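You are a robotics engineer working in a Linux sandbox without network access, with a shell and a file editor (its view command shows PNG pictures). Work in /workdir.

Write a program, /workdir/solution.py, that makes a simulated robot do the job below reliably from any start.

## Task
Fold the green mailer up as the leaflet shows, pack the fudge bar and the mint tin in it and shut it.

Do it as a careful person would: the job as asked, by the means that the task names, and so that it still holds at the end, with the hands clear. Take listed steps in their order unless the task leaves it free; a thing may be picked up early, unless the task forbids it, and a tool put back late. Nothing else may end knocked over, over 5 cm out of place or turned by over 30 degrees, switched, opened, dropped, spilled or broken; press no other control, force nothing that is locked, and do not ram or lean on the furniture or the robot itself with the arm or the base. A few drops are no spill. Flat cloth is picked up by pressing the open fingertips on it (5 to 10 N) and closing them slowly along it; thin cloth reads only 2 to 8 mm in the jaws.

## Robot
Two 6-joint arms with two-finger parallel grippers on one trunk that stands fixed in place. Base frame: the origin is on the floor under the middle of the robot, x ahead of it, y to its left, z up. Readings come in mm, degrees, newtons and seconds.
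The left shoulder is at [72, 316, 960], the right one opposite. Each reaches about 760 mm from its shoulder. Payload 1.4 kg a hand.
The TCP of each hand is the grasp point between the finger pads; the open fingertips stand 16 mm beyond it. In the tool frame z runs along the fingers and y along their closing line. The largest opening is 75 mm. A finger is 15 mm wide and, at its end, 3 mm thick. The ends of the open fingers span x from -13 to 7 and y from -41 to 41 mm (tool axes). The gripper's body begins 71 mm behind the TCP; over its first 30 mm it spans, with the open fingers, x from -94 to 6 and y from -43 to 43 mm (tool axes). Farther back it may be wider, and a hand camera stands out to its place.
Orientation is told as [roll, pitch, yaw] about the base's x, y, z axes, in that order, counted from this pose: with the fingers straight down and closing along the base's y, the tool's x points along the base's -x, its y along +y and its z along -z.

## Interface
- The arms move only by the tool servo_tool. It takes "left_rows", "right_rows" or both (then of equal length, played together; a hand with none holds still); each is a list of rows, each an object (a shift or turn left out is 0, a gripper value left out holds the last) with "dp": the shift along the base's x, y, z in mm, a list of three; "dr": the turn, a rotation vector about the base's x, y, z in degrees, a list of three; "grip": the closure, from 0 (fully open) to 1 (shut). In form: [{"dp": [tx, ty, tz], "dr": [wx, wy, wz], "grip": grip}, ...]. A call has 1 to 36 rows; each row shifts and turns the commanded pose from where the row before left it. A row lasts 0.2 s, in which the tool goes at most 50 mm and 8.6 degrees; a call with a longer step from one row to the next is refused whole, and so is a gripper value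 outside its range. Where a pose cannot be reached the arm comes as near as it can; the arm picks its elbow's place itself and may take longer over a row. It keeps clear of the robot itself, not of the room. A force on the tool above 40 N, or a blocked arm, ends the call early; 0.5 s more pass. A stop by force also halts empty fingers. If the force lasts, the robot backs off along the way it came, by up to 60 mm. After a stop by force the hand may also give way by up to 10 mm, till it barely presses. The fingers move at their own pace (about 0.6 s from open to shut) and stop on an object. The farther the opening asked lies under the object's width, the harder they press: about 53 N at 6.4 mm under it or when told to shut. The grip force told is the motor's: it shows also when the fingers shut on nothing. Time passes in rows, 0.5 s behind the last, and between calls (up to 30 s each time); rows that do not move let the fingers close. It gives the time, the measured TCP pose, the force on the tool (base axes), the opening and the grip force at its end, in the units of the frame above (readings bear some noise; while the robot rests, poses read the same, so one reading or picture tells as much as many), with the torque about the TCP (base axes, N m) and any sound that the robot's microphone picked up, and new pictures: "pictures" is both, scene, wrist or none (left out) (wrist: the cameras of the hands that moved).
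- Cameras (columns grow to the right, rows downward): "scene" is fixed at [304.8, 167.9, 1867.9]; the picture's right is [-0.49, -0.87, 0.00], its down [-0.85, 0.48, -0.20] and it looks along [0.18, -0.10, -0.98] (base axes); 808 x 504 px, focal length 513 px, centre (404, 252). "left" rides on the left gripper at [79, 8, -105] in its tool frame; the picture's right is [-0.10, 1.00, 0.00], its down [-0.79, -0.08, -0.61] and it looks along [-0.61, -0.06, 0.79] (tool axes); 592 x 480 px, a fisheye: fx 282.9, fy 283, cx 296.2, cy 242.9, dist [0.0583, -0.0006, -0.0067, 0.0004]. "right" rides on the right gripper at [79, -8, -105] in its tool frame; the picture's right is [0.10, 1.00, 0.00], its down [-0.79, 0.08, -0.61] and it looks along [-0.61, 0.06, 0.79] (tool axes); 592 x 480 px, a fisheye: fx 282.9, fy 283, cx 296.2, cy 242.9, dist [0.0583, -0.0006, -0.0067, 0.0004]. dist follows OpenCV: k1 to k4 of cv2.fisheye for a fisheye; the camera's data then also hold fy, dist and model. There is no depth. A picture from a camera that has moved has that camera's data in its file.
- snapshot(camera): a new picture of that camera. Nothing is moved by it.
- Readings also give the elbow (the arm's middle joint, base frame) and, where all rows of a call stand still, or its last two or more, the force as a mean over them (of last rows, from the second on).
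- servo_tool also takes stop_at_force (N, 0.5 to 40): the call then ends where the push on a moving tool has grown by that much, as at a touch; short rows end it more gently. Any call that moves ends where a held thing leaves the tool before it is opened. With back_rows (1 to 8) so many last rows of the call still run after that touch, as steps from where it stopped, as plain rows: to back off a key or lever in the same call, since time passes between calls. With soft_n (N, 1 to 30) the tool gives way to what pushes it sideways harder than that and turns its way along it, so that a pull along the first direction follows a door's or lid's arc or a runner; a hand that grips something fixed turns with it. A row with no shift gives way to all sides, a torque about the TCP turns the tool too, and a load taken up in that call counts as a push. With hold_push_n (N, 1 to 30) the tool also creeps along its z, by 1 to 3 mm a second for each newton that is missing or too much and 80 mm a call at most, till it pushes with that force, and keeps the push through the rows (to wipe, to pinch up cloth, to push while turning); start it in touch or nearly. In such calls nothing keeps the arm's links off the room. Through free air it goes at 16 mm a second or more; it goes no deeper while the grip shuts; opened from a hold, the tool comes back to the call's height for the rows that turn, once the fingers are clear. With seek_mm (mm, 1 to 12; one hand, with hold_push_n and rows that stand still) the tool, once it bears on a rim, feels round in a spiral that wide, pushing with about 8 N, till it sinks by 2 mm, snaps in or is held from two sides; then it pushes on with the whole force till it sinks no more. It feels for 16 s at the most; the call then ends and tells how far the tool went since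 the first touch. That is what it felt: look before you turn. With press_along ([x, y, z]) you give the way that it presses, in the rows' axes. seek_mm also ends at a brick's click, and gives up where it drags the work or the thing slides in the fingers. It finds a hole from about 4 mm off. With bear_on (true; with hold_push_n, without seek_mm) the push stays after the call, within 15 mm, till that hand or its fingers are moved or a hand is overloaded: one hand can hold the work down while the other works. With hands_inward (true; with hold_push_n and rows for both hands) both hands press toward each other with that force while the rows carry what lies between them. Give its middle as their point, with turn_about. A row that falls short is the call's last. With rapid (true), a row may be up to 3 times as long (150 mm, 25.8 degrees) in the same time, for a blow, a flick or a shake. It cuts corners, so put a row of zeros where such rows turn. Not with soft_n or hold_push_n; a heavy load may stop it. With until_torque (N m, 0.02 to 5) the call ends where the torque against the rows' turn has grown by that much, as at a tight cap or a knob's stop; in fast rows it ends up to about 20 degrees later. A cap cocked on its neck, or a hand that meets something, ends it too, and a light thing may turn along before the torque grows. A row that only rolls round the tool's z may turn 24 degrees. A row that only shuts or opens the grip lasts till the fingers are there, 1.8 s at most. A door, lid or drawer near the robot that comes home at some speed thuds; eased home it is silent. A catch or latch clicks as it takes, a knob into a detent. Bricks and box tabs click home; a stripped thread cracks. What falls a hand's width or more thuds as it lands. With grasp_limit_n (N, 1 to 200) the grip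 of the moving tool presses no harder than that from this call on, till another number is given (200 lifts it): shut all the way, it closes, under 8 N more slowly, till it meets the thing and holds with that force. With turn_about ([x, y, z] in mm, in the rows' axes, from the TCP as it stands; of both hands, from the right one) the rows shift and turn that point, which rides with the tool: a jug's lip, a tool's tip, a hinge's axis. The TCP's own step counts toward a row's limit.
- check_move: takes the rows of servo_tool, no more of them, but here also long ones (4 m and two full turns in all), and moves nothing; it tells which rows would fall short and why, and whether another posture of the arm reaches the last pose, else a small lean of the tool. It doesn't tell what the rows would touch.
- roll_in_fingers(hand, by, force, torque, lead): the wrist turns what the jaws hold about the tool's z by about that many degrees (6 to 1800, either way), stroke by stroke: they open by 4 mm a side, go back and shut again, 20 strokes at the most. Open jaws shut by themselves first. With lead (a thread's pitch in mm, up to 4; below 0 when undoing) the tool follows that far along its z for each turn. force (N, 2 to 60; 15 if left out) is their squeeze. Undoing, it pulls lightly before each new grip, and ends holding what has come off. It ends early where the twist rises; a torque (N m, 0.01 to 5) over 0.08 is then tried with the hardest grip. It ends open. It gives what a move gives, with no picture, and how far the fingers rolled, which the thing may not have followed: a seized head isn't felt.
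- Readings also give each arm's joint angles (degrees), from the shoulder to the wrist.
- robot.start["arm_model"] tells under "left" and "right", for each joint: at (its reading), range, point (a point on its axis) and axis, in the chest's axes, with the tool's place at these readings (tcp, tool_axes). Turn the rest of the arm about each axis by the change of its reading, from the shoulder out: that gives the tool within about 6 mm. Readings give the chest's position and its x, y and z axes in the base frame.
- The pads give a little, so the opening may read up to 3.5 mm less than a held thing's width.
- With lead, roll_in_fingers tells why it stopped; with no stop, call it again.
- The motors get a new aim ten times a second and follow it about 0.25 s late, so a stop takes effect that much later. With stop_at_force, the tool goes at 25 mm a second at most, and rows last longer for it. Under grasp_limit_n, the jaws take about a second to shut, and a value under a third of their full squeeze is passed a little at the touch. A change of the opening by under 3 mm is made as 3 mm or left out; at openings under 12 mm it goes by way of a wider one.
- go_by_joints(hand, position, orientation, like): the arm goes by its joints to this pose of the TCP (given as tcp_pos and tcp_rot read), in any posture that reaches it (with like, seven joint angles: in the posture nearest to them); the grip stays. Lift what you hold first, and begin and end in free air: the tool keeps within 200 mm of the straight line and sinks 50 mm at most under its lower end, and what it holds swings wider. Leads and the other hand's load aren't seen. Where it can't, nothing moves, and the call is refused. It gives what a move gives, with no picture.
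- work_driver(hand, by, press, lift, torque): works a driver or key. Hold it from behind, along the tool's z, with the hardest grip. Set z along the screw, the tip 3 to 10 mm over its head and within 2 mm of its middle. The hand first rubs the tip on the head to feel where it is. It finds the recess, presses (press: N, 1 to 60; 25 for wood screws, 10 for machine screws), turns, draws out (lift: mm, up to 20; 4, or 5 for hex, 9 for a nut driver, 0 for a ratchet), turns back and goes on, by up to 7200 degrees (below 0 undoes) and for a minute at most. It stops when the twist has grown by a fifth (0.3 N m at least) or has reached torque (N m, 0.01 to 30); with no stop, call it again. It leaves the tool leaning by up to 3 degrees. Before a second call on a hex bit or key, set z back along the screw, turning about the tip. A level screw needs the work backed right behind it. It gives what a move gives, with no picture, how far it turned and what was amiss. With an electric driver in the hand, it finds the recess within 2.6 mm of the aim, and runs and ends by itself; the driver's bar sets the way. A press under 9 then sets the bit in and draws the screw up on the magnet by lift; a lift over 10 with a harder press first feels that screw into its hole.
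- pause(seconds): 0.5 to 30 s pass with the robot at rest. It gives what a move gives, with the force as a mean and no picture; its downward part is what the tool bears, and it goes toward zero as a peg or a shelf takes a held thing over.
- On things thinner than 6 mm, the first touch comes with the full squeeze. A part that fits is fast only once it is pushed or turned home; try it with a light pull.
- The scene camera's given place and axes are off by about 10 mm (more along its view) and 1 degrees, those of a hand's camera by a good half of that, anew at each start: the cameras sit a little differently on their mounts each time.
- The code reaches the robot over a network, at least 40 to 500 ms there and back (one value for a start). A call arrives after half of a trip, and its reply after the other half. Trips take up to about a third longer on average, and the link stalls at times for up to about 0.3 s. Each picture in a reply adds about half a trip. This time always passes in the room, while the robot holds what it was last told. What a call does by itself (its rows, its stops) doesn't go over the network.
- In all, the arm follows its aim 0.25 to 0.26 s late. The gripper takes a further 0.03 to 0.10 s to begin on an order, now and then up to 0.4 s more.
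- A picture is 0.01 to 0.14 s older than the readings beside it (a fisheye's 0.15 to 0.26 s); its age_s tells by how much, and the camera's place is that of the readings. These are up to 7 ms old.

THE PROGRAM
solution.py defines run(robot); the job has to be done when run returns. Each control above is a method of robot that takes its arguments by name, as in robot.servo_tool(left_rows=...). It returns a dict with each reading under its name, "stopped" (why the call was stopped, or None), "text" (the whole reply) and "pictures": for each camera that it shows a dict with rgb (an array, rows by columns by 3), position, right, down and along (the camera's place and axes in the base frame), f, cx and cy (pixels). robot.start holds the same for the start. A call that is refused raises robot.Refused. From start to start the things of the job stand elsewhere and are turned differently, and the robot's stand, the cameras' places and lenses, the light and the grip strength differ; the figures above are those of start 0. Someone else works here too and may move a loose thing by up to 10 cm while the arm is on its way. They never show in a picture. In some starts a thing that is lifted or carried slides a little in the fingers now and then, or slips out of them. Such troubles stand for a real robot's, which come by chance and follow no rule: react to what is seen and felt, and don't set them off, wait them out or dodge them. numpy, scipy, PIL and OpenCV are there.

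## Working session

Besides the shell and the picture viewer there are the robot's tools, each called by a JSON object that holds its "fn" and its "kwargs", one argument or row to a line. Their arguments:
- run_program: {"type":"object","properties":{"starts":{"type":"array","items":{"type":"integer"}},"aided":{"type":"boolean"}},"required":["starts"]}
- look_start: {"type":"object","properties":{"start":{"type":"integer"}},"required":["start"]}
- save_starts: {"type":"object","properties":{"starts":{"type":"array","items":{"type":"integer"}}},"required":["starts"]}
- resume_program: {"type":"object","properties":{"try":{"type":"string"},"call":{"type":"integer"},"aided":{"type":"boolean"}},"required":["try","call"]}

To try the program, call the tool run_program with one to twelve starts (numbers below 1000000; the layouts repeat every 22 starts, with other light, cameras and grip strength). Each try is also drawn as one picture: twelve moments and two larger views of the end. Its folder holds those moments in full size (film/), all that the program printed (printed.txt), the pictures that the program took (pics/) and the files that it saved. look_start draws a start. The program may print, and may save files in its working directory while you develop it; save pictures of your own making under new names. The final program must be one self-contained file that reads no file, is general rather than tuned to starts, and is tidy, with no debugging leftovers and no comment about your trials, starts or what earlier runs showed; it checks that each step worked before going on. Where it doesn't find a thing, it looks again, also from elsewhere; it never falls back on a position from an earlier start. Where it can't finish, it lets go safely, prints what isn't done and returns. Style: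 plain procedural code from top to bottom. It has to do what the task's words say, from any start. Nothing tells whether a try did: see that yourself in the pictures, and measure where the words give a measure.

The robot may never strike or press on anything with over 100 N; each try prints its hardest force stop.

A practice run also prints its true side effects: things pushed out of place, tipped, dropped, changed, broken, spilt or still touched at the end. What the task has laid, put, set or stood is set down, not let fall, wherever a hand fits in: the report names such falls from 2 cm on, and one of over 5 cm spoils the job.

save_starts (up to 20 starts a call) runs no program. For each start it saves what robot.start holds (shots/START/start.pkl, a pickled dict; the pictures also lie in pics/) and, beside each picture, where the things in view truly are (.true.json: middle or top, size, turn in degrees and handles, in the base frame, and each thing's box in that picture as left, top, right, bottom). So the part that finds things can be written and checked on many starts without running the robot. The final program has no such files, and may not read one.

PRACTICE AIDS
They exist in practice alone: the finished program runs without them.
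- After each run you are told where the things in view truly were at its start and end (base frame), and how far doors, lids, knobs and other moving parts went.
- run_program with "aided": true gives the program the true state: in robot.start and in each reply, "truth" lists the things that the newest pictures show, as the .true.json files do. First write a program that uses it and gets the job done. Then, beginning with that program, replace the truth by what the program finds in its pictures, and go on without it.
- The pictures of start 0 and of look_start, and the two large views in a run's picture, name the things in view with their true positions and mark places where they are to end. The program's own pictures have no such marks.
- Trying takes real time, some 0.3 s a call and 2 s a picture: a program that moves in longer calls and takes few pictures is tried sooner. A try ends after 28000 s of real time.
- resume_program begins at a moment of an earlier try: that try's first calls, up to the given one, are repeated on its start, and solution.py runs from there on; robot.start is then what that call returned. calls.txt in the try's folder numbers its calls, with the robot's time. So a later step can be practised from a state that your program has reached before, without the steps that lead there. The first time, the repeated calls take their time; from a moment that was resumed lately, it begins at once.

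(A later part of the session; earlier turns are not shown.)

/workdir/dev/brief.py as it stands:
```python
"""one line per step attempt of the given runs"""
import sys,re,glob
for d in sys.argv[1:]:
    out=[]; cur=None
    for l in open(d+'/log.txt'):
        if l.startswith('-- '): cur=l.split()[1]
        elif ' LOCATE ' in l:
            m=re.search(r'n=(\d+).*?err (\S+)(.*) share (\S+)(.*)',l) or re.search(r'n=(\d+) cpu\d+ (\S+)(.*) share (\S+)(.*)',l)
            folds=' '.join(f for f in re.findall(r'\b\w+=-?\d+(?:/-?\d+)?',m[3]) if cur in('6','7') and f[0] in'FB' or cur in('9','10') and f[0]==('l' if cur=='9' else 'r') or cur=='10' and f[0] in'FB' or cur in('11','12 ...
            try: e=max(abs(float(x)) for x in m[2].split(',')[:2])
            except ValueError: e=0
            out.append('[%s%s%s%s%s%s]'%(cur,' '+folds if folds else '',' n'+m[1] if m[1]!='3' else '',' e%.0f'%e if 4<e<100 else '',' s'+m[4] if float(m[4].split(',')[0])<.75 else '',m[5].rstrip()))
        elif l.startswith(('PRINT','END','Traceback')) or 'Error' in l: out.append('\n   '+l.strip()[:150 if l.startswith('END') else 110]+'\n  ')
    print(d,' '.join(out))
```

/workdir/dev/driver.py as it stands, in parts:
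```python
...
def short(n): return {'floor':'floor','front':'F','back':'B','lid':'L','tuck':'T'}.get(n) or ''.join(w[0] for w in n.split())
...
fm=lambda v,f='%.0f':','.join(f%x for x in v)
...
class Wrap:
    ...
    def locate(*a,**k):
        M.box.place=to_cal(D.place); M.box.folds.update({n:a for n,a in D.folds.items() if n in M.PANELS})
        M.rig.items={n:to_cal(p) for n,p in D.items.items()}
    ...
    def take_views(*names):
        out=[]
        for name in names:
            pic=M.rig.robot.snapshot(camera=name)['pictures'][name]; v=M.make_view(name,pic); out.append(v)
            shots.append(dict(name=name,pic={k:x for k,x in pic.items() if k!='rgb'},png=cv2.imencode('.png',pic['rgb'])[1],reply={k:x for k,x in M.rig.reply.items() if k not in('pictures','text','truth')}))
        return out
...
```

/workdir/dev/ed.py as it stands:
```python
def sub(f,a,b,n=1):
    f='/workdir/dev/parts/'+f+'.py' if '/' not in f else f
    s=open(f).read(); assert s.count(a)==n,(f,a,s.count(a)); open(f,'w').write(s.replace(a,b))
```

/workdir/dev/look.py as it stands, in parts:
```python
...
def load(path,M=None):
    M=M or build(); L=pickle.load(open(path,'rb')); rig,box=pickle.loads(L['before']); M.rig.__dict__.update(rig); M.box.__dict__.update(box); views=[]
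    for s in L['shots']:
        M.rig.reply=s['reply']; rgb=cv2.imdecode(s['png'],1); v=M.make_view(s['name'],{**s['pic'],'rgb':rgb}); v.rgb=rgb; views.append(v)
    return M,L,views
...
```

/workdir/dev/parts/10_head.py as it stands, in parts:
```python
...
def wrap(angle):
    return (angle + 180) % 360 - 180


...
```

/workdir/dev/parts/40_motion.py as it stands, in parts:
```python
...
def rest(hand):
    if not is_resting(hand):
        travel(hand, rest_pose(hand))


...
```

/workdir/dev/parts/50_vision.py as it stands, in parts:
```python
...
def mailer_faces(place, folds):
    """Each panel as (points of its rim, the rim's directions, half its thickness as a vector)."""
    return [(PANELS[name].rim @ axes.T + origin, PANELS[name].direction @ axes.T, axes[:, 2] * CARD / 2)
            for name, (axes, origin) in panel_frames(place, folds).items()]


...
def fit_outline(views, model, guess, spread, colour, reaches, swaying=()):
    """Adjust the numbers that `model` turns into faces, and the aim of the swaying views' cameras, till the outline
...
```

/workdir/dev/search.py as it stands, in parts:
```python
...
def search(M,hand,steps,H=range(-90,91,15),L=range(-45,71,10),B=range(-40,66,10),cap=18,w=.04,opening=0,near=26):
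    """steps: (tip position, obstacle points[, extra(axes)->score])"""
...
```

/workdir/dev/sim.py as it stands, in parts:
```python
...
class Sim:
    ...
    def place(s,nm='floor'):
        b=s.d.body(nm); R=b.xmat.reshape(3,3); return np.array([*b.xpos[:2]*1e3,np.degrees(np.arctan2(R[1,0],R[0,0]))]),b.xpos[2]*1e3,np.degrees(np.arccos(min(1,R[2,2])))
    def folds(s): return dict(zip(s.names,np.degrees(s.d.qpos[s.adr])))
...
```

```bash
cd /workdir && python3 dev/brief.py runs/086* | cut -c1-700
```

```text
runs/086_start36 [None] [0] [1] [2] [2] [2] [2] [5 F=25/22] [6 F=21/22 B=78/78] [7 F=81/80 B=78/78] [8] [9 lbe=92/88 lfe=92/94] [10 F=90/81 B=72/71 rbe=96/92 rfe=92/96] [11 ro=92/90] [12 lo=88/90] [13] [14] [15 rw=103/99] [16 lw=102/100] [17 L=-10/-10 T=66/63] [18 L=86/91 T=86/88 lw=102/99 rw=103/99] 
   PRINT The mailer is folded, packed and shut.
   
   END call 457 t=973 li=90 rfe=90 lt=90 lo=90 F=89 lbe=90 ro=90 rt=89 lfe=90 ri=90 lw=99 rbe=90 B=91 rw=99 L=91 T=88
  
runs/086_start37 [None] [0] [1] [2] [2] [5 F=25/21] [6 F=20/21 B=76/77] [7 F=81/80 B=77/77] [8] [9 lbe=89/88 lfe=92/96] [10 F=91/80 B=65/66 rbe=88/86 rfe=92/84] [11 ro=89/90] [12 lo=88/90] [13] [14] [15 rw=101/98] [16 lw=99/98] [17 L=-10/-10 T=62/61] [18 L=86/91 T=86/88 lw=99/98 rw=101/98] 
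   PRINT The mailer is folded, packed and shut.
   
   END call 421 t=802 lo=90 lt=89 lfe=90 li=91 lbe=90 F=89 B=91 lw=98 rfe=90 L=91 ri=92 rt=87 ro=90 rbe=90 rw=98 T=88
  
runs/086_start39 [None] [1] [2] [2] [2] [5 F=25/21] [6 F=17/21 B=78/79] [7 F=81/80 B=77/79] [8] [9 lbe=93/93 lfe=92/95] [10 F=90/81 B=67/68 rbe=91/88 rfe=92/95] [11 ro=91/90] [12 lo=85/90 e4] [13] [14] [15 rw=99/98] [16 lw=99/99] [17 L=-8/-8 T=63/61] [18 L=86/91 T=86/88 lw=99/99 rw=99/98] 
   PRINT The mailer is folded, packed and shut.
   
   END call 419 t=811 rfe=90 F=89 ro=90 lfe=90 rt=88 ri=91 li=90 lo=90 rbe=90 B=91 lt=90 lbe=90 lw=99 L=91 T=88 rw=98
  
runs/086_start41 [None] [0] [1] [2] [2] [2] [2] [2] [2] [5 F=25/23] [6 F=20/23 B=78/78 e4] [7 F=78/81 B=77/78 e5] [8] [9 lbe=92/90 lfe=92/96] [10 F=91/82 B=68/68 rbe=89/86 rfe=92/91] [11 ro=89/90 e4] [12 lo=87/90 e5] [13 e5] [14 e5] [15 rw=103/100 e5] [16 lw=99/100 e5] [17 L=-11/-11 T=65/62 e6] [18 L=91/91 T=85/88 lw=99/99 rw=103/100 e4] 
   PRINT The mailer is folded, packed and shut.
   
   END call 486 t=1050 lt=89 li=90 lo=90 lfe=90 lbe=90 F=89 B=91 lw=99 L=91 rfe=90 ri=90 rt=89 ro=90 rbe=90 rw=100 T=88
  
runs/086_start45 [None] [0] [1] [2] [5 F=25/22] [6 F=22/22 B=77/79] [7 F=81/81 B=77/79] [8] [9 lbe=103/94 lfe=92/93] [10 F=86/82 B=73/73 rbe=97/88 rfe=92/96] [11 ro=91/90 e6] [12 lo=87/90 e7] [13 e7] [14 e7] [15 rw=105/100 e7] [16 lw=102/99 e7] [17 L=-9/-12 T=63/64 e8] [18 L=86/91 T=89/88 lw=102/98 rw=105/99 e7] 
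   PRINT The mailer is folded, packed and shut.
   
   END call 415 t=811 rw=99 rbe=90 L=91 B=91 ro=90 rt=88 T=88 ri=91 F=89 rfe=90 lw=98 lbe=90 lfe=90 lo=90 lt=90 li=90
  
runs/086_start46 [None] [0] [1] [2] [2] [2] [5 F=25/21] [6 F=20/21 B=78/78] [7 F=81/80 B=79/78] [8] [9 lbe=92/89 lfe=92/93 e5] [10 F=85/81 B=65/65 rbe=94/90 rfe=92/90] [11 ro=94/90] [12 lo=88/90] [13] [14] [15 rw=106/100] [16 lw=99/99] [17 L=-9/-11 T=63/63] [18 L=86/91 T=93/88 lw=99/98 rw=106/100] 
   PRINT The mailer is folded, packed and shut.
   
   END call 434 t=917 lfe=90 lt=89 lo=90 li=90 F=89 lbe=90 B=91 lw=98 ri=92 rfe=90 rt=88 L=91 T=88 rbe=90 ro=90 rw=100
  
runs/086_start47 [None] 
   PRINT While putting the fudge bar aside: the fudge bar is no longer where it was.
   [0] [1] [2] [2] [2] [2] [5 F=25/22] [6 F=21/22 B=79/80] [7 F=81/80 B=80/80] [8] [9 lbe=98/90 lfe=92/97] [10 F=85/80 B=66/67 rbe=92/86 rfe=92/92] [11 ro=91/90 e6] [12 lo=94/90 e8] [13 e9] [14 e10] [15 rw=103/99 e10] [16 lw=102/99 e11] [17 L=-11/-13 T=64/64 e10] [18 L=87/91 T=89/88 lw=102/99 rw=103/99 e10] 
   PRINT The mailer is folded, packed and shut.
   
   END call 432 t=818 ro=90 rt=88 rfe=90 ri=91 rbe=90 F=89 B=91 rw=99 L=91 lfe=90 lo=90 lbe=90 li=90 lt=90 lw=99 T=88
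  
runs/086_start48 [None] [0] [1] [2] [2] [2] [2] [5 F=21/22] [6 F=21/22 B=77/78] [7 F=80/80 B=77/78] [8] [9 lbe=94/92 lfe=92/96] [10 F=85/81 B=67/66 rbe=92/89 rfe=92/94] [11 ro=93/90] [12 lo=87/90] [13] [14] [15 rw=103/99] [16 lw=99/98] [17 L=-10/-12 T=63/64] [18 L=86/91 T=85/88 lw=99/98 rw=104/99] 
   PRINT The mailer is folded, packed and shut.
   
   END call 445 t=849 ri=91 rt=88 rbe=90 rw=99 ro=90 rfe=90 L=91 B=91 T=88 F=89 li=91 lbe=90 lo=90 lw=98 lt=89 lfe=90
  
```

```bash
cd /workdir && for d in runs/086*; do echo -n "$d "; grep -E "shut_lid" $d/log.txt | sed -E 's/ fudg.*//; s/ mint.*//' | sed -n '3,9p;14,15p' | sed -E 's/shut_lid:[0-9]+ //; s/ F[-0-9]+,[-0-9]+,[-0-9]+//; s/ r @[-0-9,]+//; s/ box[^ ]+//; s/ [lr]w=[0-9]+//g; s/^[0-9]+ //; s/ w6[12].[0-9]\/[01]//; s/e[-0-9,]+ ?//' | tr '\n' '|' ; echo; done | cut -c1-300; for s in 47 45; do grep -E "^gauge|^left|^right" runs/086_start$s/log.txt | cut -c1-200; grep -E "LOCATE|grip_card" runs/086_start$s/log.txt | sed -E 's/ (F|L|fudg|mint|T|lw|rw)=?[-0-9 ].*w([0-9])/ w\2/; s/ fudg.*//; s/ L=.*//' | tail -22 | cut -c1-100; done
```

```text
runs/086_start36 L=-4 T=70 |T=81 |T=91 |L=-2 T=100 |T=107 |w46.4/1 L=5 T=115|w43.3/9 L=8|w35.5/12 L=72|L=67 T=104|
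runs/086_start37 L=-5 T=63 |L=-2 T=74 |T=83 |L=-0 T=93 |L=3 T=102 |w48.1/1 L=13 T=113 |w44.5/9 T=116 |w39.9/10 L=65|T=104|
runs/086_start39 L=-3 T=68 |L=-0 T=78 |L=2 T=87 |L=3 T=94 |L=6 T=103 |w46.2/1 L=12 T=113|l @-338,-94,190 w0.0/0 e2,-8,-9 F0,0,5 w46.2/2 L=14 T=116 |w44.0/12 L=56|w43.3/10 L=68|
runs/086_start41 L=-7 |L=-4 T=71 |L=0 T=77 |L=4 T=83 |T=92 |w45.9/1 L=15 T=114|w33.5/11|w28.2/9 L=72|L=66 T=104|
runs/086_start45 L=-7 T=68 |L=-5 T=79 |T=88 |T=98 |L=-2 T=106 |w47.9/2 L=12 T=115|w43.5/14|w37.4/8 L=68|T=104|
runs/086_start46 L=-6 T=68 |L=-4 T=78 |T=87 |T=95 |L=-1 T=107 |w45.5/3 L=5 T=115|w44.5/10 |w38.0/10 L=63|F=89 T=104|
runs/086_start47 L=-9 T=67 |L=-6 T=76 |T=83 |L=-3 T=95 |L=-1 T=108 |w46.4/1 L=8 T=116|w38.8/14 L=12|w36.8/12 L=65|L=60 T=105|
runs/086_start48 L=-7 T=67 |L=-5 T=76 |T=85 |T=95 |L=-2 T=104 |w46.2/1 L=7 T=116|w44.8/8 |w37.5/7 L=66|T=105|
gauge (array([312.,  98., -96.]), array([312.3,  98.2, -96.6])) 14
left [ 0.3 -0.3  1.7 -2.7  0.2 -2.9] [1.7 0.2 5.6] [ 1.3 -0.4 -1.7] [-2.6 -2.4  4.2]
right [ 0.3  0.3 -0.2 -0.2  1.  -4.4] [-0.5  1.6 -0.2] [ 0.3  0.2 -1.1] [-5.8  5.7  2.2]
125 LOCATE n=3 cpu2 341,-42,-5 err 1.4,-2.0,0.7 F=25/22 B=5/6 floor=6/-99  share 0.96 
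155 LOCATE n=3 cpu3 341,-44,-6 err 1.6,-2.5,-0.1 F=21/22 B=79/80
174 LOCATE n=3 cpu2 342,-44,-6 err 2.4,-2.7,-0.1 F=81/80 B=80/80
177 grip_card:1019 l @-3,-59,39 e-0,0,1 w2.6/19 box341,-43,-5/z1,t0 F=85 
184 LOCATE n=3 cpu2 396,-3,-89 err 1.0,-1.1,-0.0 F=82/80 B=79/79
187 grip_card:1019 r @7,-61,32 e2,-1,3 w2.2/28 box397,-1,-88/z1,t0 F=82 
206 LOCATE n=3 cpu2 397,-3,-89 err 0.7,-1.9,-0.4 F=86/80 B=71/70
209 grip_card:1019 l @-5,-60,31 e0,-1,2 w2.4/29 box397,-1,-88/z1,t0 F=85 
228 LOCATE n=3 cpu2 399,-3,-89 err 1.2,-1.1,-0.1 F=85/80 B=66/67
231 grip_card:1019 l @-6,-61,31 e-1,-2,2 w2.4/28 box398,-1,-88/z1,t0 F=85 B=68 
278 LOCATE n=3 cpu1 405,1,-88 err 6.4,-1.0,0.8 F=90/88 B=90/88
281 grip_card:1019 r @6,-57,31 e1,-0,2 w2.4/28 box405,3,-88/z1,t0 B=88 
316 LOCATE n=3 cpu1 403,-3,-91 err 8.3,-3.1,0.4 F=90/90 B=90/89
329 LOCATE n=3 cpu1 404,-3,-91 err 9.2,-3.6,0.2
342 LOCATE n=3 cpu1 404,-5,-91 err 9.8,-3.1,0.6
345 grip_card:1019 l @-9,49,201 e1,-1,0 w2.2/29 
367 LOCATE n=3 cpu1 407,-5,-91 err 9.8,-2.8,0.4
370 grip_card:1019 r @11,48,202 e1,-1,1 w2.4/28 box400,-1,-91 T=5
392 LOCATE n=3 cpu1 411,-5,-91 err 10.6,-2.9,-0.0
397 grip_card:1019 r @13,49,203 e3,-0,2 w2.4/28 T=5 
409 LOCATE n=3 cpu2 412,-4,-90 err 10.4,-3.3,0.5
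432 LOCATE n=3 cpu1 428,2,-90 err 10.3,-2.7,-0.1
gauge (array([ 363.,  119., -176.]), array([ 360.4,  121.8, -175.7])) 15
left [-0.1 -0.5  1.9 -2.2  2.3  2. ] [-4.1 -2.5  3.4] [-0.1 -0.6 -1.7] [-3.2  0.2 -7.6]
right [-0.4 -0.3  0.5  1.  -1.5 -4.2] [ 4.1  0.7 -2.4] [ 0.1  1.3 -1.2] [-6.  -0.4 -0.3]
100 LOCATE n=3 cpu1 390,37,-180 err 0.9,-0.0,0.0 F=25/22 B=5/6 floor=5/-99  share 0.96 
130 LOCATE n=3 cpu2 391,37,-179 err 0.6,0.0,0.4 F=22/22 B=77/79
149 LOCATE n=3 cpu3 391,37,-179 err 0.9,-0.2,0.4 F=81/81 B=77/79
152 grip_card:1019 r @30,-58,38 e-0,1,0 w2.7/17 box392,33,-180/z1,t1 F=84 
159 LOCATE n=3 cpu2 397,4,-90 err -0.0,-0.8,0.3 F=82/81 B=79/79
162 grip_card:1019 r @4,-61,29 e-1,-0,-0 w2.4/28 box400,2,-91/z1,t0 
181 LOCATE n=3 cpu2 398,5,-90 err -0.8,-0.1,-0.4 F=86/81 B=75/75
184 grip_card:1019 l @-5,-58,29 e-0,1,-0 w2.4/28 box402,1,-91/z1,t0 F=85 
205 LOCATE n=3 cpu2 397,2,-90 err -0.5,0.5,0.0 F=86/82 B=73/73
208 grip_card:1019 l @-5,-56,30 e0,3,1 w2.4/27 box402,-2,-90/z1,t0 F=85 
253 LOCATE n=3 cpu1 411,2,-88 err 6.5,-0.7,0.2 F=90/89 B=90/88
256 grip_card:1019 r @5,-56,30 e-0,0,0 w2.4/27 box415,1,-89/z1,t0 B=88 
299 LOCATE n=3 cpu1 405,-1,-91 err 6.8,-0.5,-0.2 F=90/90 B=90/89
312 LOCATE n=3 cpu2 405,0,-91 err 6.6,-1.0,-0.4
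325 LOCATE n=3 cpu2 405,0,-91 err 6.7,-0.9,-0.4
328 grip_card:1019 l @-11,51,203 e-1,1,2 w2.4/28 box400,-2,-91/z1,t0
350 LOCATE n=3 cpu1 406,1,-92 err 7.4,-1.4,-0.1
353 grip_card:1019 r @10,49,201 e-0,-0,-0 w2.4/28 box402,-2,-92 T=4
375 LOCATE n=3 cpu1 408,1,-91 err 7.2,-1.3,0.3
380 grip_card:1019 r @10,47,201 e0,1,-0 w2.4/27 T=6 
392 LOCATE n=3 cpu2 409,2,-91 err 8.3,-0.3,-0.0
415 LOCATE n=3 cpu1 426,5,-91 err 7.4,-0.5,-0.2
```

```bash
cd /workdir && cat dev/look.py dev/relook.py && python3 dev/look.py runs/086_start47/looks/0342.pkl mailer
```

```text
"""load a saved look (looks/NNNN.pkl) and redo / draw it offline"""
import sys; sys.path.insert(0,'/workdir/dev')
import pickle,numpy as np,cv2,glob,types
from driver import build,fm,short
def load(path,M=None):
    M=M or build(); L=pickle.load(open(path,'rb')); rig,box=pickle.loads(L['before']); M.rig.__dict__.update(rig); M.box.__dict__.update(box); views=[]
    for s in L['shots']:
        M.rig.reply=s['reply']; rgb=cv2.imdecode(s['png'],1); v=M.make_view(s['name'],{**s['pic'],'rgb':rgb}); v.rgb=rgb; views.append(v)
    return M,L,views
def draw(M,v,faces=(),colour=None,match=None,crop=None,scale=1.0,mask=False):
    im=v.rgb[...,::-1].copy()
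    if mask: im=np.dstack([np.clip(v.colour[colour]*100,0,255).astype(np.uint8)]*3)
    im[v.clear==0]=im[v.clear==0]//2+np.array([60,0,60],np.uint8)
    if crop is None: crop=(0,0,im.shape[1],im.shape[0])
    x0,y0,x1,y1=crop; im=cv2.resize(im[y0:y1,x0:x1],None,fx=scale,fy=scale,interpolation=cv2.INTER_CUBIC)
    f=lambda p:tuple((((p-(x0,y0))+0.5)*scale).round().astype(int).tolist())
    for fs,c in faces:
        for p in M.project(v,M.near_rims(v,fs)): cv2.circle(im,f(p),0 if scale<2 else 1,c,-1)
    if match is not None:
        for p in match[1]: cv2.circle(im,f(p),1,(255,255,0),-1)
    return im
def around(M,v,pts,pad=20):
    p=M.project(v,pts); h,w=v.clear.shape
    return int(np.clip(p[:,0].min()-pad,0,w-40)),int(np.clip(p[:,1].min()-pad,0,h-40)),int(np.clip(p[:,0].max()+pad,40,w)),int(np.clip(p[:,1].max()+pad,40,h))
def tile(ims,path,cols=3):
    h=max(i.shape[0] for i in ims); w=max(i.shape[1] for i in ims); ims=[cv2.copyMakeBorder(i,0,h-i.shape[0],0,w-i.shape[1]+2,0) for i in ims]
    while len(ims)%cols: ims.append(np.zeros_like(ims[0]))
    cv2.imwrite(path,np.vstack([np.hstack(ims[i:i+cols]) for i in range(0,len(ims),cols)]))
if __name__=='__main__':
    M,L,views=load(sys.argv[1]); T=L['truth']; what=sys.argv[2] if len(sys.argv)>2 else 'mailer'; ims=[]; views=views[:3]
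    for mask in (False,True)[:1+('m' in sys.argv[3:])]:
      for v in views:
        if what=='mailer':
            folds={**M.box.folds,**{k:a for k,a in T['folds'].items() if k in M.PANELS}}; faces=M.mailer_faces(T['place'],folds); col='mailer'
        else:
            col=[n for n in M.ITEMS if n.startswith(what)][0]; faces=M.item_faces(col,T['items'][col])
        c=around(M,v,M.near_rims(v,faces),25); sc=min(440/(c[2]-c[0]),360/(c[3]-c[1]))
        ims.append(draw(M,v,[(faces,(0,0,255))],col,M.find_edges(v,faces,col,4),c,sc,mask))
    tile(ims,'/tmp/look.png')
"""redo saved looks with the current code"""
import sys; sys.path.insert(0,'/workdir/dev')
from look import *
import time
def redo(f):
    M,L,views=load(f); T=L['truth']
    if L['fn']!='locate': return None
    a,k=L['args'],L.get('kw')
    if k is None: a,k=(a,),{'items':list(M.ITEMS)}
    names=a[0] if a else k.get('names',()); items=a[1] if len(a)>1 else k.get('items',())
    M.looks=lambda:(views[:n] for n in range(3,len(views)+1,2)); sh=[]; fit=M.fit_mailer; t=time.time()
    def fm_(*x): r=fit(*x); sh.append(r[2]); return r
    M.fit_mailer=fm_; err=''
    try: M.locate(*a,**k)
    except M.Failed as e: err=str(e)
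    s=f.replace('runs/','').replace('/looks','')[:-4]+' %.0fs '%(time.time()-t)+fm(sh,'%.2f')
    if T: s+=' err '+fm(np.r_[(M.box.place-T['place'])[:2],M.wrap(M.box.place[2]-T['place'][2])],'%.0f')
    s+=' '+' '.join('%s=%.0f'%(short(n),M.box.folds[n])+('/%.0f'%T['folds'].get(n,-99) if T else '') for n in names)
    for n in items:
        if T and n in M.rig.items and n in T['items']: p=M.rig.items[n]; s+=' '+n[0]+':'+fm(np.r_[(p-T['items'][n])[:2],M.wrap(2*(p[2]-T['items'][n][2]))/2])
    return s+' '+err
if __name__=='__main__':
    from multiprocessing import Pool
    with Pool(2) as p:
        for r in p.map(redo,sys.argv[1:]):
            if r: print(r)
```

View /tmp/look.png

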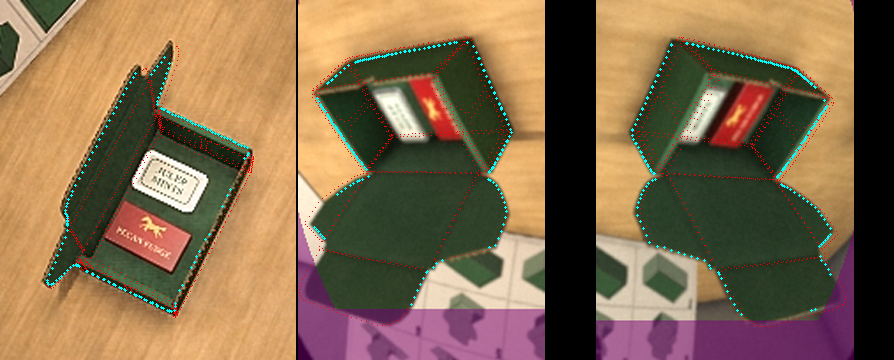

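```bash
cd /workdir && cat > dev/sway.py <<'EOF'
import sys; sys.path.insert(0,'/workdir/dev')
from look import *
def one(f):
    M,L,views=load(f); T=L['truth']
    if L['fn']!='locate' or not T or abs(M.wrap(T['place'][2]+90))>15 or M.box.folds['front']<60: return None
    views=views[:3]; folds={**M.box.folds,**{k:a for k,a in T['folds'].items() if k in M.PANELS}}
    out=[]
    for v in views:
        val,sh=M.fit_outline([v],lambda x:M.mailer_faces(x,folds),T['place'],M.vec(10,10,4),'mailer',(9,6,4,3))
        out.append(fm(val-T['place'],'%5.1f'))
    return f[5:].replace('/looks','')[:-4]+' %d  '%len(M.box.latched)+' | '.join(out)
if __name__=='__main__':
    from multiprocessing import Pool
    with Pool(2) as p:
        for r in p.map(one,sys.argv[1:]):
            if r: print(r)
EOF
OMP_NUM_THREADS=1 python3 dev/sway.py runs/086_start4[157]/looks/*.pkl runs/083_start44/looks/*.pkl
```

```text
086_start41/0209 0    5.5,  0.1,  1.8 |  -6.3,  6.1,  0.2 |  -1.8, -4.6,  0.2
086_start41/0231 0    5.7, -0.2,  2.3 |  -3.9,  5.7,  0.6 |  -1.9, -6.3,  0.7
086_start41/0255 0    5.8, -0.1,  1.8 |  -3.5,  6.7,  0.1 |  -1.9, -5.3,  0.3
086_start41/0301 1    6.2,  0.2,  2.6 |  -3.3,  5.6,  1.6 |  -1.1, -5.9,  1.1
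086_start41/0370 2    5.8,  4.5,  0.3 |  -2.6,  5.8,  0.5 |  -0.4, -4.9, -0.1
086_start41/0383 2    5.6,  3.6,  1.1 |  -0.8,  4.4,  1.0 |  -0.9, -5.6,  0.6
086_start41/0396 2    5.3,  3.5,  1.0 |  -3.8,  4.9,  1.1 |   2.5, -6.5,  0.5
086_start41/0421 2    5.6,  3.5,  0.8 |  -3.4,  5.8,  1.0 |  -1.1, -5.3,  0.5
086_start41/0446 2    6.3,  4.4,  0.9 |  -2.9,  5.4,  0.8 |  -0.1, -4.9,  0.1
086_start41/0463 2    6.4,  4.1,  1.4 |  -3.2,  4.4,  0.1 |  -1.2, -5.1, -0.1
086_start41/0486 2    4.6,  4.0,  0.3 |  -4.4,  5.5,  0.5 |  -5.2, -6.0,  0.1
086_start45/0159 0   -0.5, -0.9,  0.4 |  -3.1,  1.6,  0.7 |  -6.2, -3.0, -0.2
086_start45/0181 0   -0.4, -0.1, -0.3 |  -2.4,  2.9,  0.0 |  -5.6, -3.2, -0.6
086_start45/0205 0   -0.3,  0.4,  0.0 |  -1.9,  3.2,  0.3 |  -5.3, -3.1, -0.3
086_start45/0253 1    0.1, -1.6, -0.1 |  -0.1,  2.1,  0.8 |  -4.1, -2.2,  0.3
086_start45/0299 2   -0.1, -1.1, -0.1 |  -0.4,  2.9,  0.5 |  -2.8, -3.8, -0.1
086_start45/0312 2   -0.1, -1.4, -0.3 |   0.6,  2.8,  0.3 |  -3.8, -4.0, -0.1
086_start45/0325 2   -0.1, -1.4, -0.3 |  -1.4,  2.9,  0.5 |  -3.0, -2.2,  0.1
086_start45/0350 2    7.5, -1.6,  1.4 |   1.0,  2.6,  0.9 |  -3.0, -3.1, -0.3
086_start45/0375 2    7.4, -1.3,  1.1 |  -2.1,  1.2,  1.1 |  -2.8, -3.8, -0.6
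086_start45/0392 2    7.6, -0.8,  1.4 |  -0.8,  2.9,  0.1 |  -3.3, -2.8, -0.3
086_start45/0415 2    4.8, -0.7, -0.1 |  -2.5,  4.6,  0.7 |  -5.6, -3.9, -0.9
086_start47/0184 0    2.3, -0.8,  0.1 |   2.0,  0.3,  0.3 |  -0.0, -5.2, -0.4
086_start47/0206 0    2.6, -1.0,  0.0 |   2.2,  1.4,  0.1 |  -0.6, -5.7, -0.3
086_start47/0228 0    2.1, -0.7, -0.0 |   1.9,  2.6,  0.1 |  -0.2, -5.3, -0.3
086_start47/0278 1    5.0, -2.3,  1.4 |   3.4,  0.5,  1.0 |   2.3, -3.9,  0.4
086_start47/0316 2    4.1, -2.4,  1.4 |   3.4, -0.6,  1.0 |   1.4, -5.1,  0.4
086_start47/0329 2    4.4, -2.8,  1.1 |   3.1, -1.7,  0.5 |   1.9, -5.4,  0.2
086_start47/0342 2    5.1, -2.4,  1.6 |   5.0, -0.3,  1.1 |   3.7, -3.4,  0.5
086_start47/0367 2    5.1, -2.1,  1.9 |   4.1, -0.0,  1.1 |   1.8, -2.5,  0.2
086_start47/0392 2    4.1, -1.9,  1.6 |   4.5,  0.2,  0.8 |   2.0, -4.0, -0.5
086_start47/0409 2    5.9, -2.4,  1.3 |   3.8, -0.2,  0.8 |   2.8, -5.2,  0.3
086_start47/0432 2    7.6, -1.8, -0.0 |   2.8,  2.3,  1.0 |  -0.7, -4.1, -0.4
083_start44/0156 0    3.0, -0.9,  0.4 |   3.6,  3.5,  1.0 | -12.9, -2.6,  0.3
083_start44/0180 0    3.0, -1.3,  0.9 |   3.2,  3.1,  1.4 | -10.7, -3.5,  0.6
083_start44/0204 0    2.2, -2.0,  0.9 |   3.3,  2.6,  1.3 | -10.9, -4.5,  0.7
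083_start44/0248 1    3.5, -2.1,  0.8 |   4.4,  1.7,  1.4 | -10.4, -3.6,  0.4
083_start44/0285 2    4.0, -2.2,  0.8 |   5.1,  1.2,  1.5 | -10.0, -5.0, -0.1
083_start44/0298 2    3.9, -2.2,  0.8 |   6.1,  0.1,  1.5 | -10.0, -5.0, -0.1
083_start44/0311 2    3.2, -2.3,  1.2 |   3.5,  0.7,  1.9 | -10.1, -4.4,  0.2
083_start44/0336 2    3.4, -2.5,  1.1 |   5.0,  0.9,  1.9 | -11.3, -4.4,  0.1
083_start44/0361 2    2.9, -2.5,  0.6 |   3.6,  0.5,  1.3 | -10.1, -4.9, -0.7
083_start44/0378 2    4.0, -2.1,  0.5 |   4.4,  0.9,  1.7 | -10.0, -4.8,  0.2
083_start44/0395 2    2.2, -2.5,  0.7 |   1.5,  1.2, -0.1 | -12.7, -4.9,  0.7
083_start44/0418 2    2.4, -2.1,  0.4 |   2.7,  2.0,  0.2 | -12.4, -5.5,  0.3
```

```bash
cd /workdir && python3 dev/look.py runs/086_start41/looks/0231.pkl mailer; grep -E "LOCATE" runs/086_start41/log.txt | cut -c1-60 | head -16; grep gauge runs/086_start41/log.txt
```

```text
45 LOCATE n=3 cpu2 342,-19,-86 err 0.2,-0.7,0.1  fudg 367,29
58 LOCATE n=3 cpu1 342,-19,-86 err 0.2,-0.5,0.0  fudg 355,43
71 LOCATE n=3 cpu2 342,-19,-86 err 0.2,-0.5,0.0  mint 361,-4
81 LOCATE n=3 cpu2 334,-46,-59 err -1.3,-0.1,-0.3  fudg 356,
91 LOCATE n=3 cpu2 329,-52,-34 err -1.0,-0.7,0.3  fudg 355,4
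101 LOCATE n=3 cpu2 343,-48,-14 err -1.2,-0.7,0.5  fudg 355,
111 LOCATE n=3 cpu2 357,-45,-10 err -0.3,-0.7,-0.1  fudg 354
121 LOCATE n=3 cpu2 372,-39,-6 err -0.0,-0.7,0.3  fudg 354,4
131 LOCATE n=3 cpu2 386,-34,-3 err 1.0,-1.1,0.5  fudg 354,43
150 LOCATE n=3 cpu2 386,-32,-3 err 1.1,-0.3,0.3 F=25/23 B=6/
180 LOCATE n=3 cpu3 390,-31,-3 err 4.3,2.3,0.1 F=20/23 B=78/
199 LOCATE n=3 cpu2 390,-32,-3 err 5.1,1.7,0.3 F=78/81 B=77/
209 LOCATE n=3 cpu2 397,1,-89 err 2.5,0.7,0.6 F=73/81 B=78/7
231 LOCATE n=3 cpu2 403,3,-88 err 3.4,0.8,1.2 F=91/81 B=70/7
255 LOCATE n=3 cpu2 397,1,-89 err 3.3,0.7,0.6 F=91/82 B=68/6
301 LOCATE n=3 cpu1 407,5,-87 err 4.3,0.8,1.6 F=90/89 B=90/8
gauge (array([354., -18., -86.]), array([341.4, -18.2, -86.5])) 15
```

View /tmp/look.png

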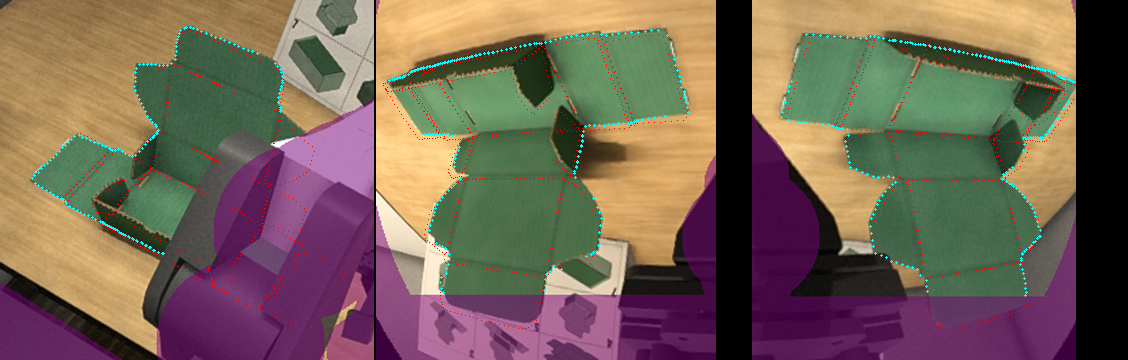

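```bash
cd /workdir && cp -r dev/parts /tmp/parts_086 && cat > /tmp/e2.py <<'EOF'
import sys; sys.path.insert(0,'dev')
from ed import sub
sub('58_locate', '''    The hands' views are lined up with the mailer on the way."""''', '''    The hands' views that aren't lined up with the mailer yet are lined up on the way."""''')
sub('58_locate', '''    swaying = [view for view in views if view.name in HANDS]
''', '''    swaying = views[3 if box.latched else 1:]
''')
sub('58_locate', '''    """Ever more views of the table: first with the hands at rest, then from other places."""
    for hand in HANDS:
        rest(hand)
    views = take_views("scene", *HANDS)
''', '''    """Ever more views of the table: first with the hands at rest, then from other places.  Once a side wall stands,
    the scene camera sees too little flat card to line the resting hands' views up by, so they keep their last sway."""
    for hand in HANDS:
        rest(hand)
    views = take_views("scene", *HANDS)
    for view in views[1:] if box.latched else ():
        view.camera = view.camera[0], rig.sways[view.name] @ view.camera[1]
''')
sub('58_locate', '''                box.place, box.folds = place, folds
''', '''                box.place, box.folds = place, folds
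                if not box.latched:
                    rig.sways = {view.name: lined.camera[1] @ view.camera[1].T for view, lined in zip(views[:3], lined_up)}
''')
EOF
python3 /tmp/e2.py; cat > dev/reseq.py <<'EOF'
"""redo a run's looks in order, carrying the sways; print errors after latching, old and new"""
import sys,re; sys.path.insert(0,'/workdir/dev')
from look import *
def one(d):
    old={int(l.split()[0]):re.search(r'err (\S+)',l) for l in open(d+'/log.txt') if ' LOCATE ' in l}
    fs=[f for f in sorted(glob.glob(d+'/looks/*.pkl'))]; Ls=[pickle.load(open(f,'rb')) for f in fs]
    fs=[(f,len(pickle.loads(L['before'])[1]['latched'])) for f,L in zip(fs,Ls) if L['fn']=='locate']
    k=[i for i,(f,n) in enumerate(fs) if n]
    if not k: return None
    sways=None; rows=[]; fe=[]; ie=[]; shs=[]
    for f,n in fs[k[0]-1:]:
        M,L,views=load(f); T=L['truth']; sh=[]; fit=M.fit_mailer
        def fm_(*x): r=fit(*x); sh.append(r[2]); return r
        M.fit_mailer=fm_; M.rest=lambda h:None; M.travel=lambda *a,**k:None; it=iter(views); M.take_views=lambda *n:[next(it) for _ in n]
        if sways: M.rig.sways=sways
        try: M.locate(*L['args'],**L['kw'])
        except (M.Failed,RuntimeError) as e: print(f,'FAILED',sh); continue
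        sways=M.rig.sways; o=np.array(old[int(f[-8:-4])][1].split(','),float)
        rows.append(np.r_[o,(M.box.place-T['place'])[:2],M.wrap(M.box.place[2]-T['place'][2])]); shs.append(sh[-1])
        if n:
            fe+=[(short(x),M.box.folds[x]-T['folds'][x]) for x in L['args'][0] if x in T['folds'] and x not in('front','back')]
            ie+=[np.linalg.norm((M.rig.items[x]-T['items'][x])[:2]) for x in L['args'][1]]
    r=np.array(rows)
    return d[5:]+' pre '+fm(r[0,3:],'%4.1f')+' old '+fm(r[1:,:3].mean(0),'%4.1f')+' new '+fm(r[1:,3:].mean(0),'%4.1f')+' sd '+fm(r[1:,3:].std(0),'%.1f')+' sh%.2f item%.0f '%(min(shs),max(ie+[0]))+' '.join('%s%+.0f'%x for x in fe if abs(x[1])>5)
if __name__=='__main__':
    from multiprocessing import Pool
    with Pool(2) as p:
        for r in p.map(one,sys.argv[1:]):
            if r: print(r)
EOF
time OMP_NUM_THREADS=1 python3 dev/reseq.py runs/086_* runs/083_* runs/080_start{26,30,32,35} runs/068_*
```

```text
multiprocessing.pool.RemoteTraceback: 
"""
Traceback (most recent call last):
  File "/workdir/dev/reseq.py", line 16, in one
    try: M.locate(*L['args'],**L['kw'])
         ~~~~~~~~^^^^^^^^^^^^^^^^^^^^^^
  File "main", line 972, in locate
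  File "main", line 923, in looks
AttributeError: 'types.SimpleNamespace' object has no attribute 'wall'
"""

The above exception was the direct cause of the following exception:

Traceback (most recent call last):
  File "/workdir/dev/reseq.py", line 28, in <module>
    for r in p.map(one,sys.argv[1:]):
             ~~~~~^^^^^^^^^^^^^^^^^^
AttributeError: 'types.SimpleNamespace' object has no attribute 'wall'

real	2m20.638s
user	3m37.003s
sys	0m1.461s
```

```bash
cd /workdir && sed -i 's/        if sways: M.rig.sways=sways/        M.rig.wall=600\n        if sways: M.rig.sways=sways/' dev/reseq.py && time OMP_NUM_THREADS=1 python3 dev/reseq.py runs/086_* runs/083_* runs/080_start{26,30,32,35} runs/068_*
```

```text
086_start36 pre  1.2, 1.8, 0.1 old  1.0, 1.5, 0.4 new  1.9, 1.2, 0.4 sd 0.8,0.6,0.4 sh0.94 item5 L-5
086_start37 pre  0.9, 0.2, 0.1 old  1.5,-0.1, 0.1 new  2.1,-0.4, 0.0 sd 0.5,0.6,0.2 sh0.95 item5 
086_start39 pre  0.9,-1.2, 0.3 old  0.6,-3.3, 0.4 new  0.6,-2.5, 0.5 sd 0.3,0.7,0.4 sh0.88 item7 L-6
086_start41 pre  3.3, 0.7, 0.6 old  4.9, 1.1, 0.9 new  3.8,-0.4, 0.8 sd 0.8,0.5,0.4 sh0.88 item9 rw+5 L-6
086_start45 pre -0.5, 0.5, 0.0 old  7.1,-0.8,-0.1 new  1.4,-1.0,-0.1 sd 0.6,0.5,0.2 sh0.81 item2 rw+7 T+7 rw+6
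086_start46 pre -0.8,-1.1,-0.8 old  2.5,-0.5,-0.6 new  2.2,-0.9,-0.6 sd 0.4,0.6,0.5 sh0.93 item6 rw+5 L-6 T+6 rw+6
086_start47 pre  1.2,-1.1,-0.1 old  9.3,-2.8, 0.3 new  3.5,-1.8, 0.5 sd 0.8,0.9,0.2 sh0.80 item4 L-6 T+7
086_start48 pre -1.0,-1.6,-0.2 old  0.6,-1.1,-0.7 new  0.3,-2.2,-0.8 sd 0.6,1.0,0.3 sh0.91 item6 rw+6 L-6
083_start25 pre  0.5, 0.1,-0.2 old  1.6, 1.6, 0.5 new  1.7,-0.5, 0.2 sd 0.5,1.0,0.3 sh0.90 item5 L-6
083_start44 pre  2.1,-2.0, 0.8 old  3.8,-2.5, 0.2 new  3.0,-2.2, 0.2 sd 1.3,0.4,0.4 sh0.91 item9 rw+5 rw+18 lw+9 rw+20
083_start54 pre  0.2,-1.2,-0.3 old  1.5,-0.4, 0.0 new  0.9,-2.3,-0.1 sd 0.4,0.7,0.4 sh0.95 item3 L-6
083_start60 pre -1.8, 0.1,-0.4 old  4.1, 1.0, 0.2 new -0.0, 0.6,-0.2 sd 1.2,0.2,0.2 sh0.84 item5 
083_start77 pre  0.3,-0.8, 0.2 old  2.3,-0.5, 0.5 new  2.2,-1.0, 0.5 sd 0.8,0.7,0.3 sh0.93 item4 L-6
080_start26 pre -1.3,-2.5, 0.1 old  2.7,-1.7,-0.1 new  0.6,-2.7,-0.3 sd 0.6,0.5,0.3 sh0.88 item5 T+6
080_start30 pre -1.2, 1.0, 0.3 old  2.0, 1.4,-0.2 new  0.9, 0.5,-0.4 sd 0.4,0.6,0.4 sh0.93 item4 
080_start32 pre  1.5,-0.1, 0.4 old  3.5,-3.6,-0.6 new  3.9,-2.2,-0.2 sd 0.6,0.9,0.2 sh0.85 item5 rw+5 L-6
080_start35 pre  1.3,-0.7, 0.0 old  1.8,-2.8, 0.1 new  1.8,-2.3, 0.3 sd 0.2,1.0,0.3 sh0.92 item4 L-6
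068_start22 pre  1.7,-1.6, 0.1 old  5.5, 0.1, 0.7 new  2.1,-1.2, 0.3 sd 0.5,0.9,0.1 sh0.85 item4 T+7 L-6 T+7
068_start23 pre  1.4,-1.1,-0.2 old  2.6, 0.3, 0.5 new  3.0,-1.7, 0.0 sd 0.3,1.0,0.2 sh0.81 item4 L-6
068_start27 pre  0.6, 1.0, 0.4 old  1.5, 0.7,-0.1 new  1.2, 0.7,-0.2 sd 0.4,0.5,0.3 sh0.88 item3 
068_start28 pre -3.7,-0.3, 0.2 old  2.5,-0.4,-0.5 new -0.6,-0.1,-0.4 sd 0.8,0.5,0.3 sh0.85 item4 
068_start29 pre  0.1,-0.8, 0.5 old  1.9,-0.1, 0.2 new  1.2,-0.3, 0.2 sd 0.5,0.6,0.3 sh0.92 item4 
068_start31 pre -0.5,-0.0,-0.3 old  3.7, 1.3,-0.0 new  1.6, 0.4,-0.3 sd 0.5,0.4,0.4 sh0.84 item3 T+6
068_start34 pre -1.4,-0.5,-0.5 old  2.7, 1.9,-0.4 new -0.2, 0.4,-0.8 sd 0.7,1.0,0.3 sh0.82 item13 L-6 T+7
068_start38 pre -1.7, 1.2,-0.5 old  1.4,-0.1,-0.0 new -1.4, 0.4,-0.2 sd 0.8,0.3,0.3 sh0.80 item5 T+12 T+5 T-8
real	2m26.881s
user	4m5.369s
sys	0m1.399s
```

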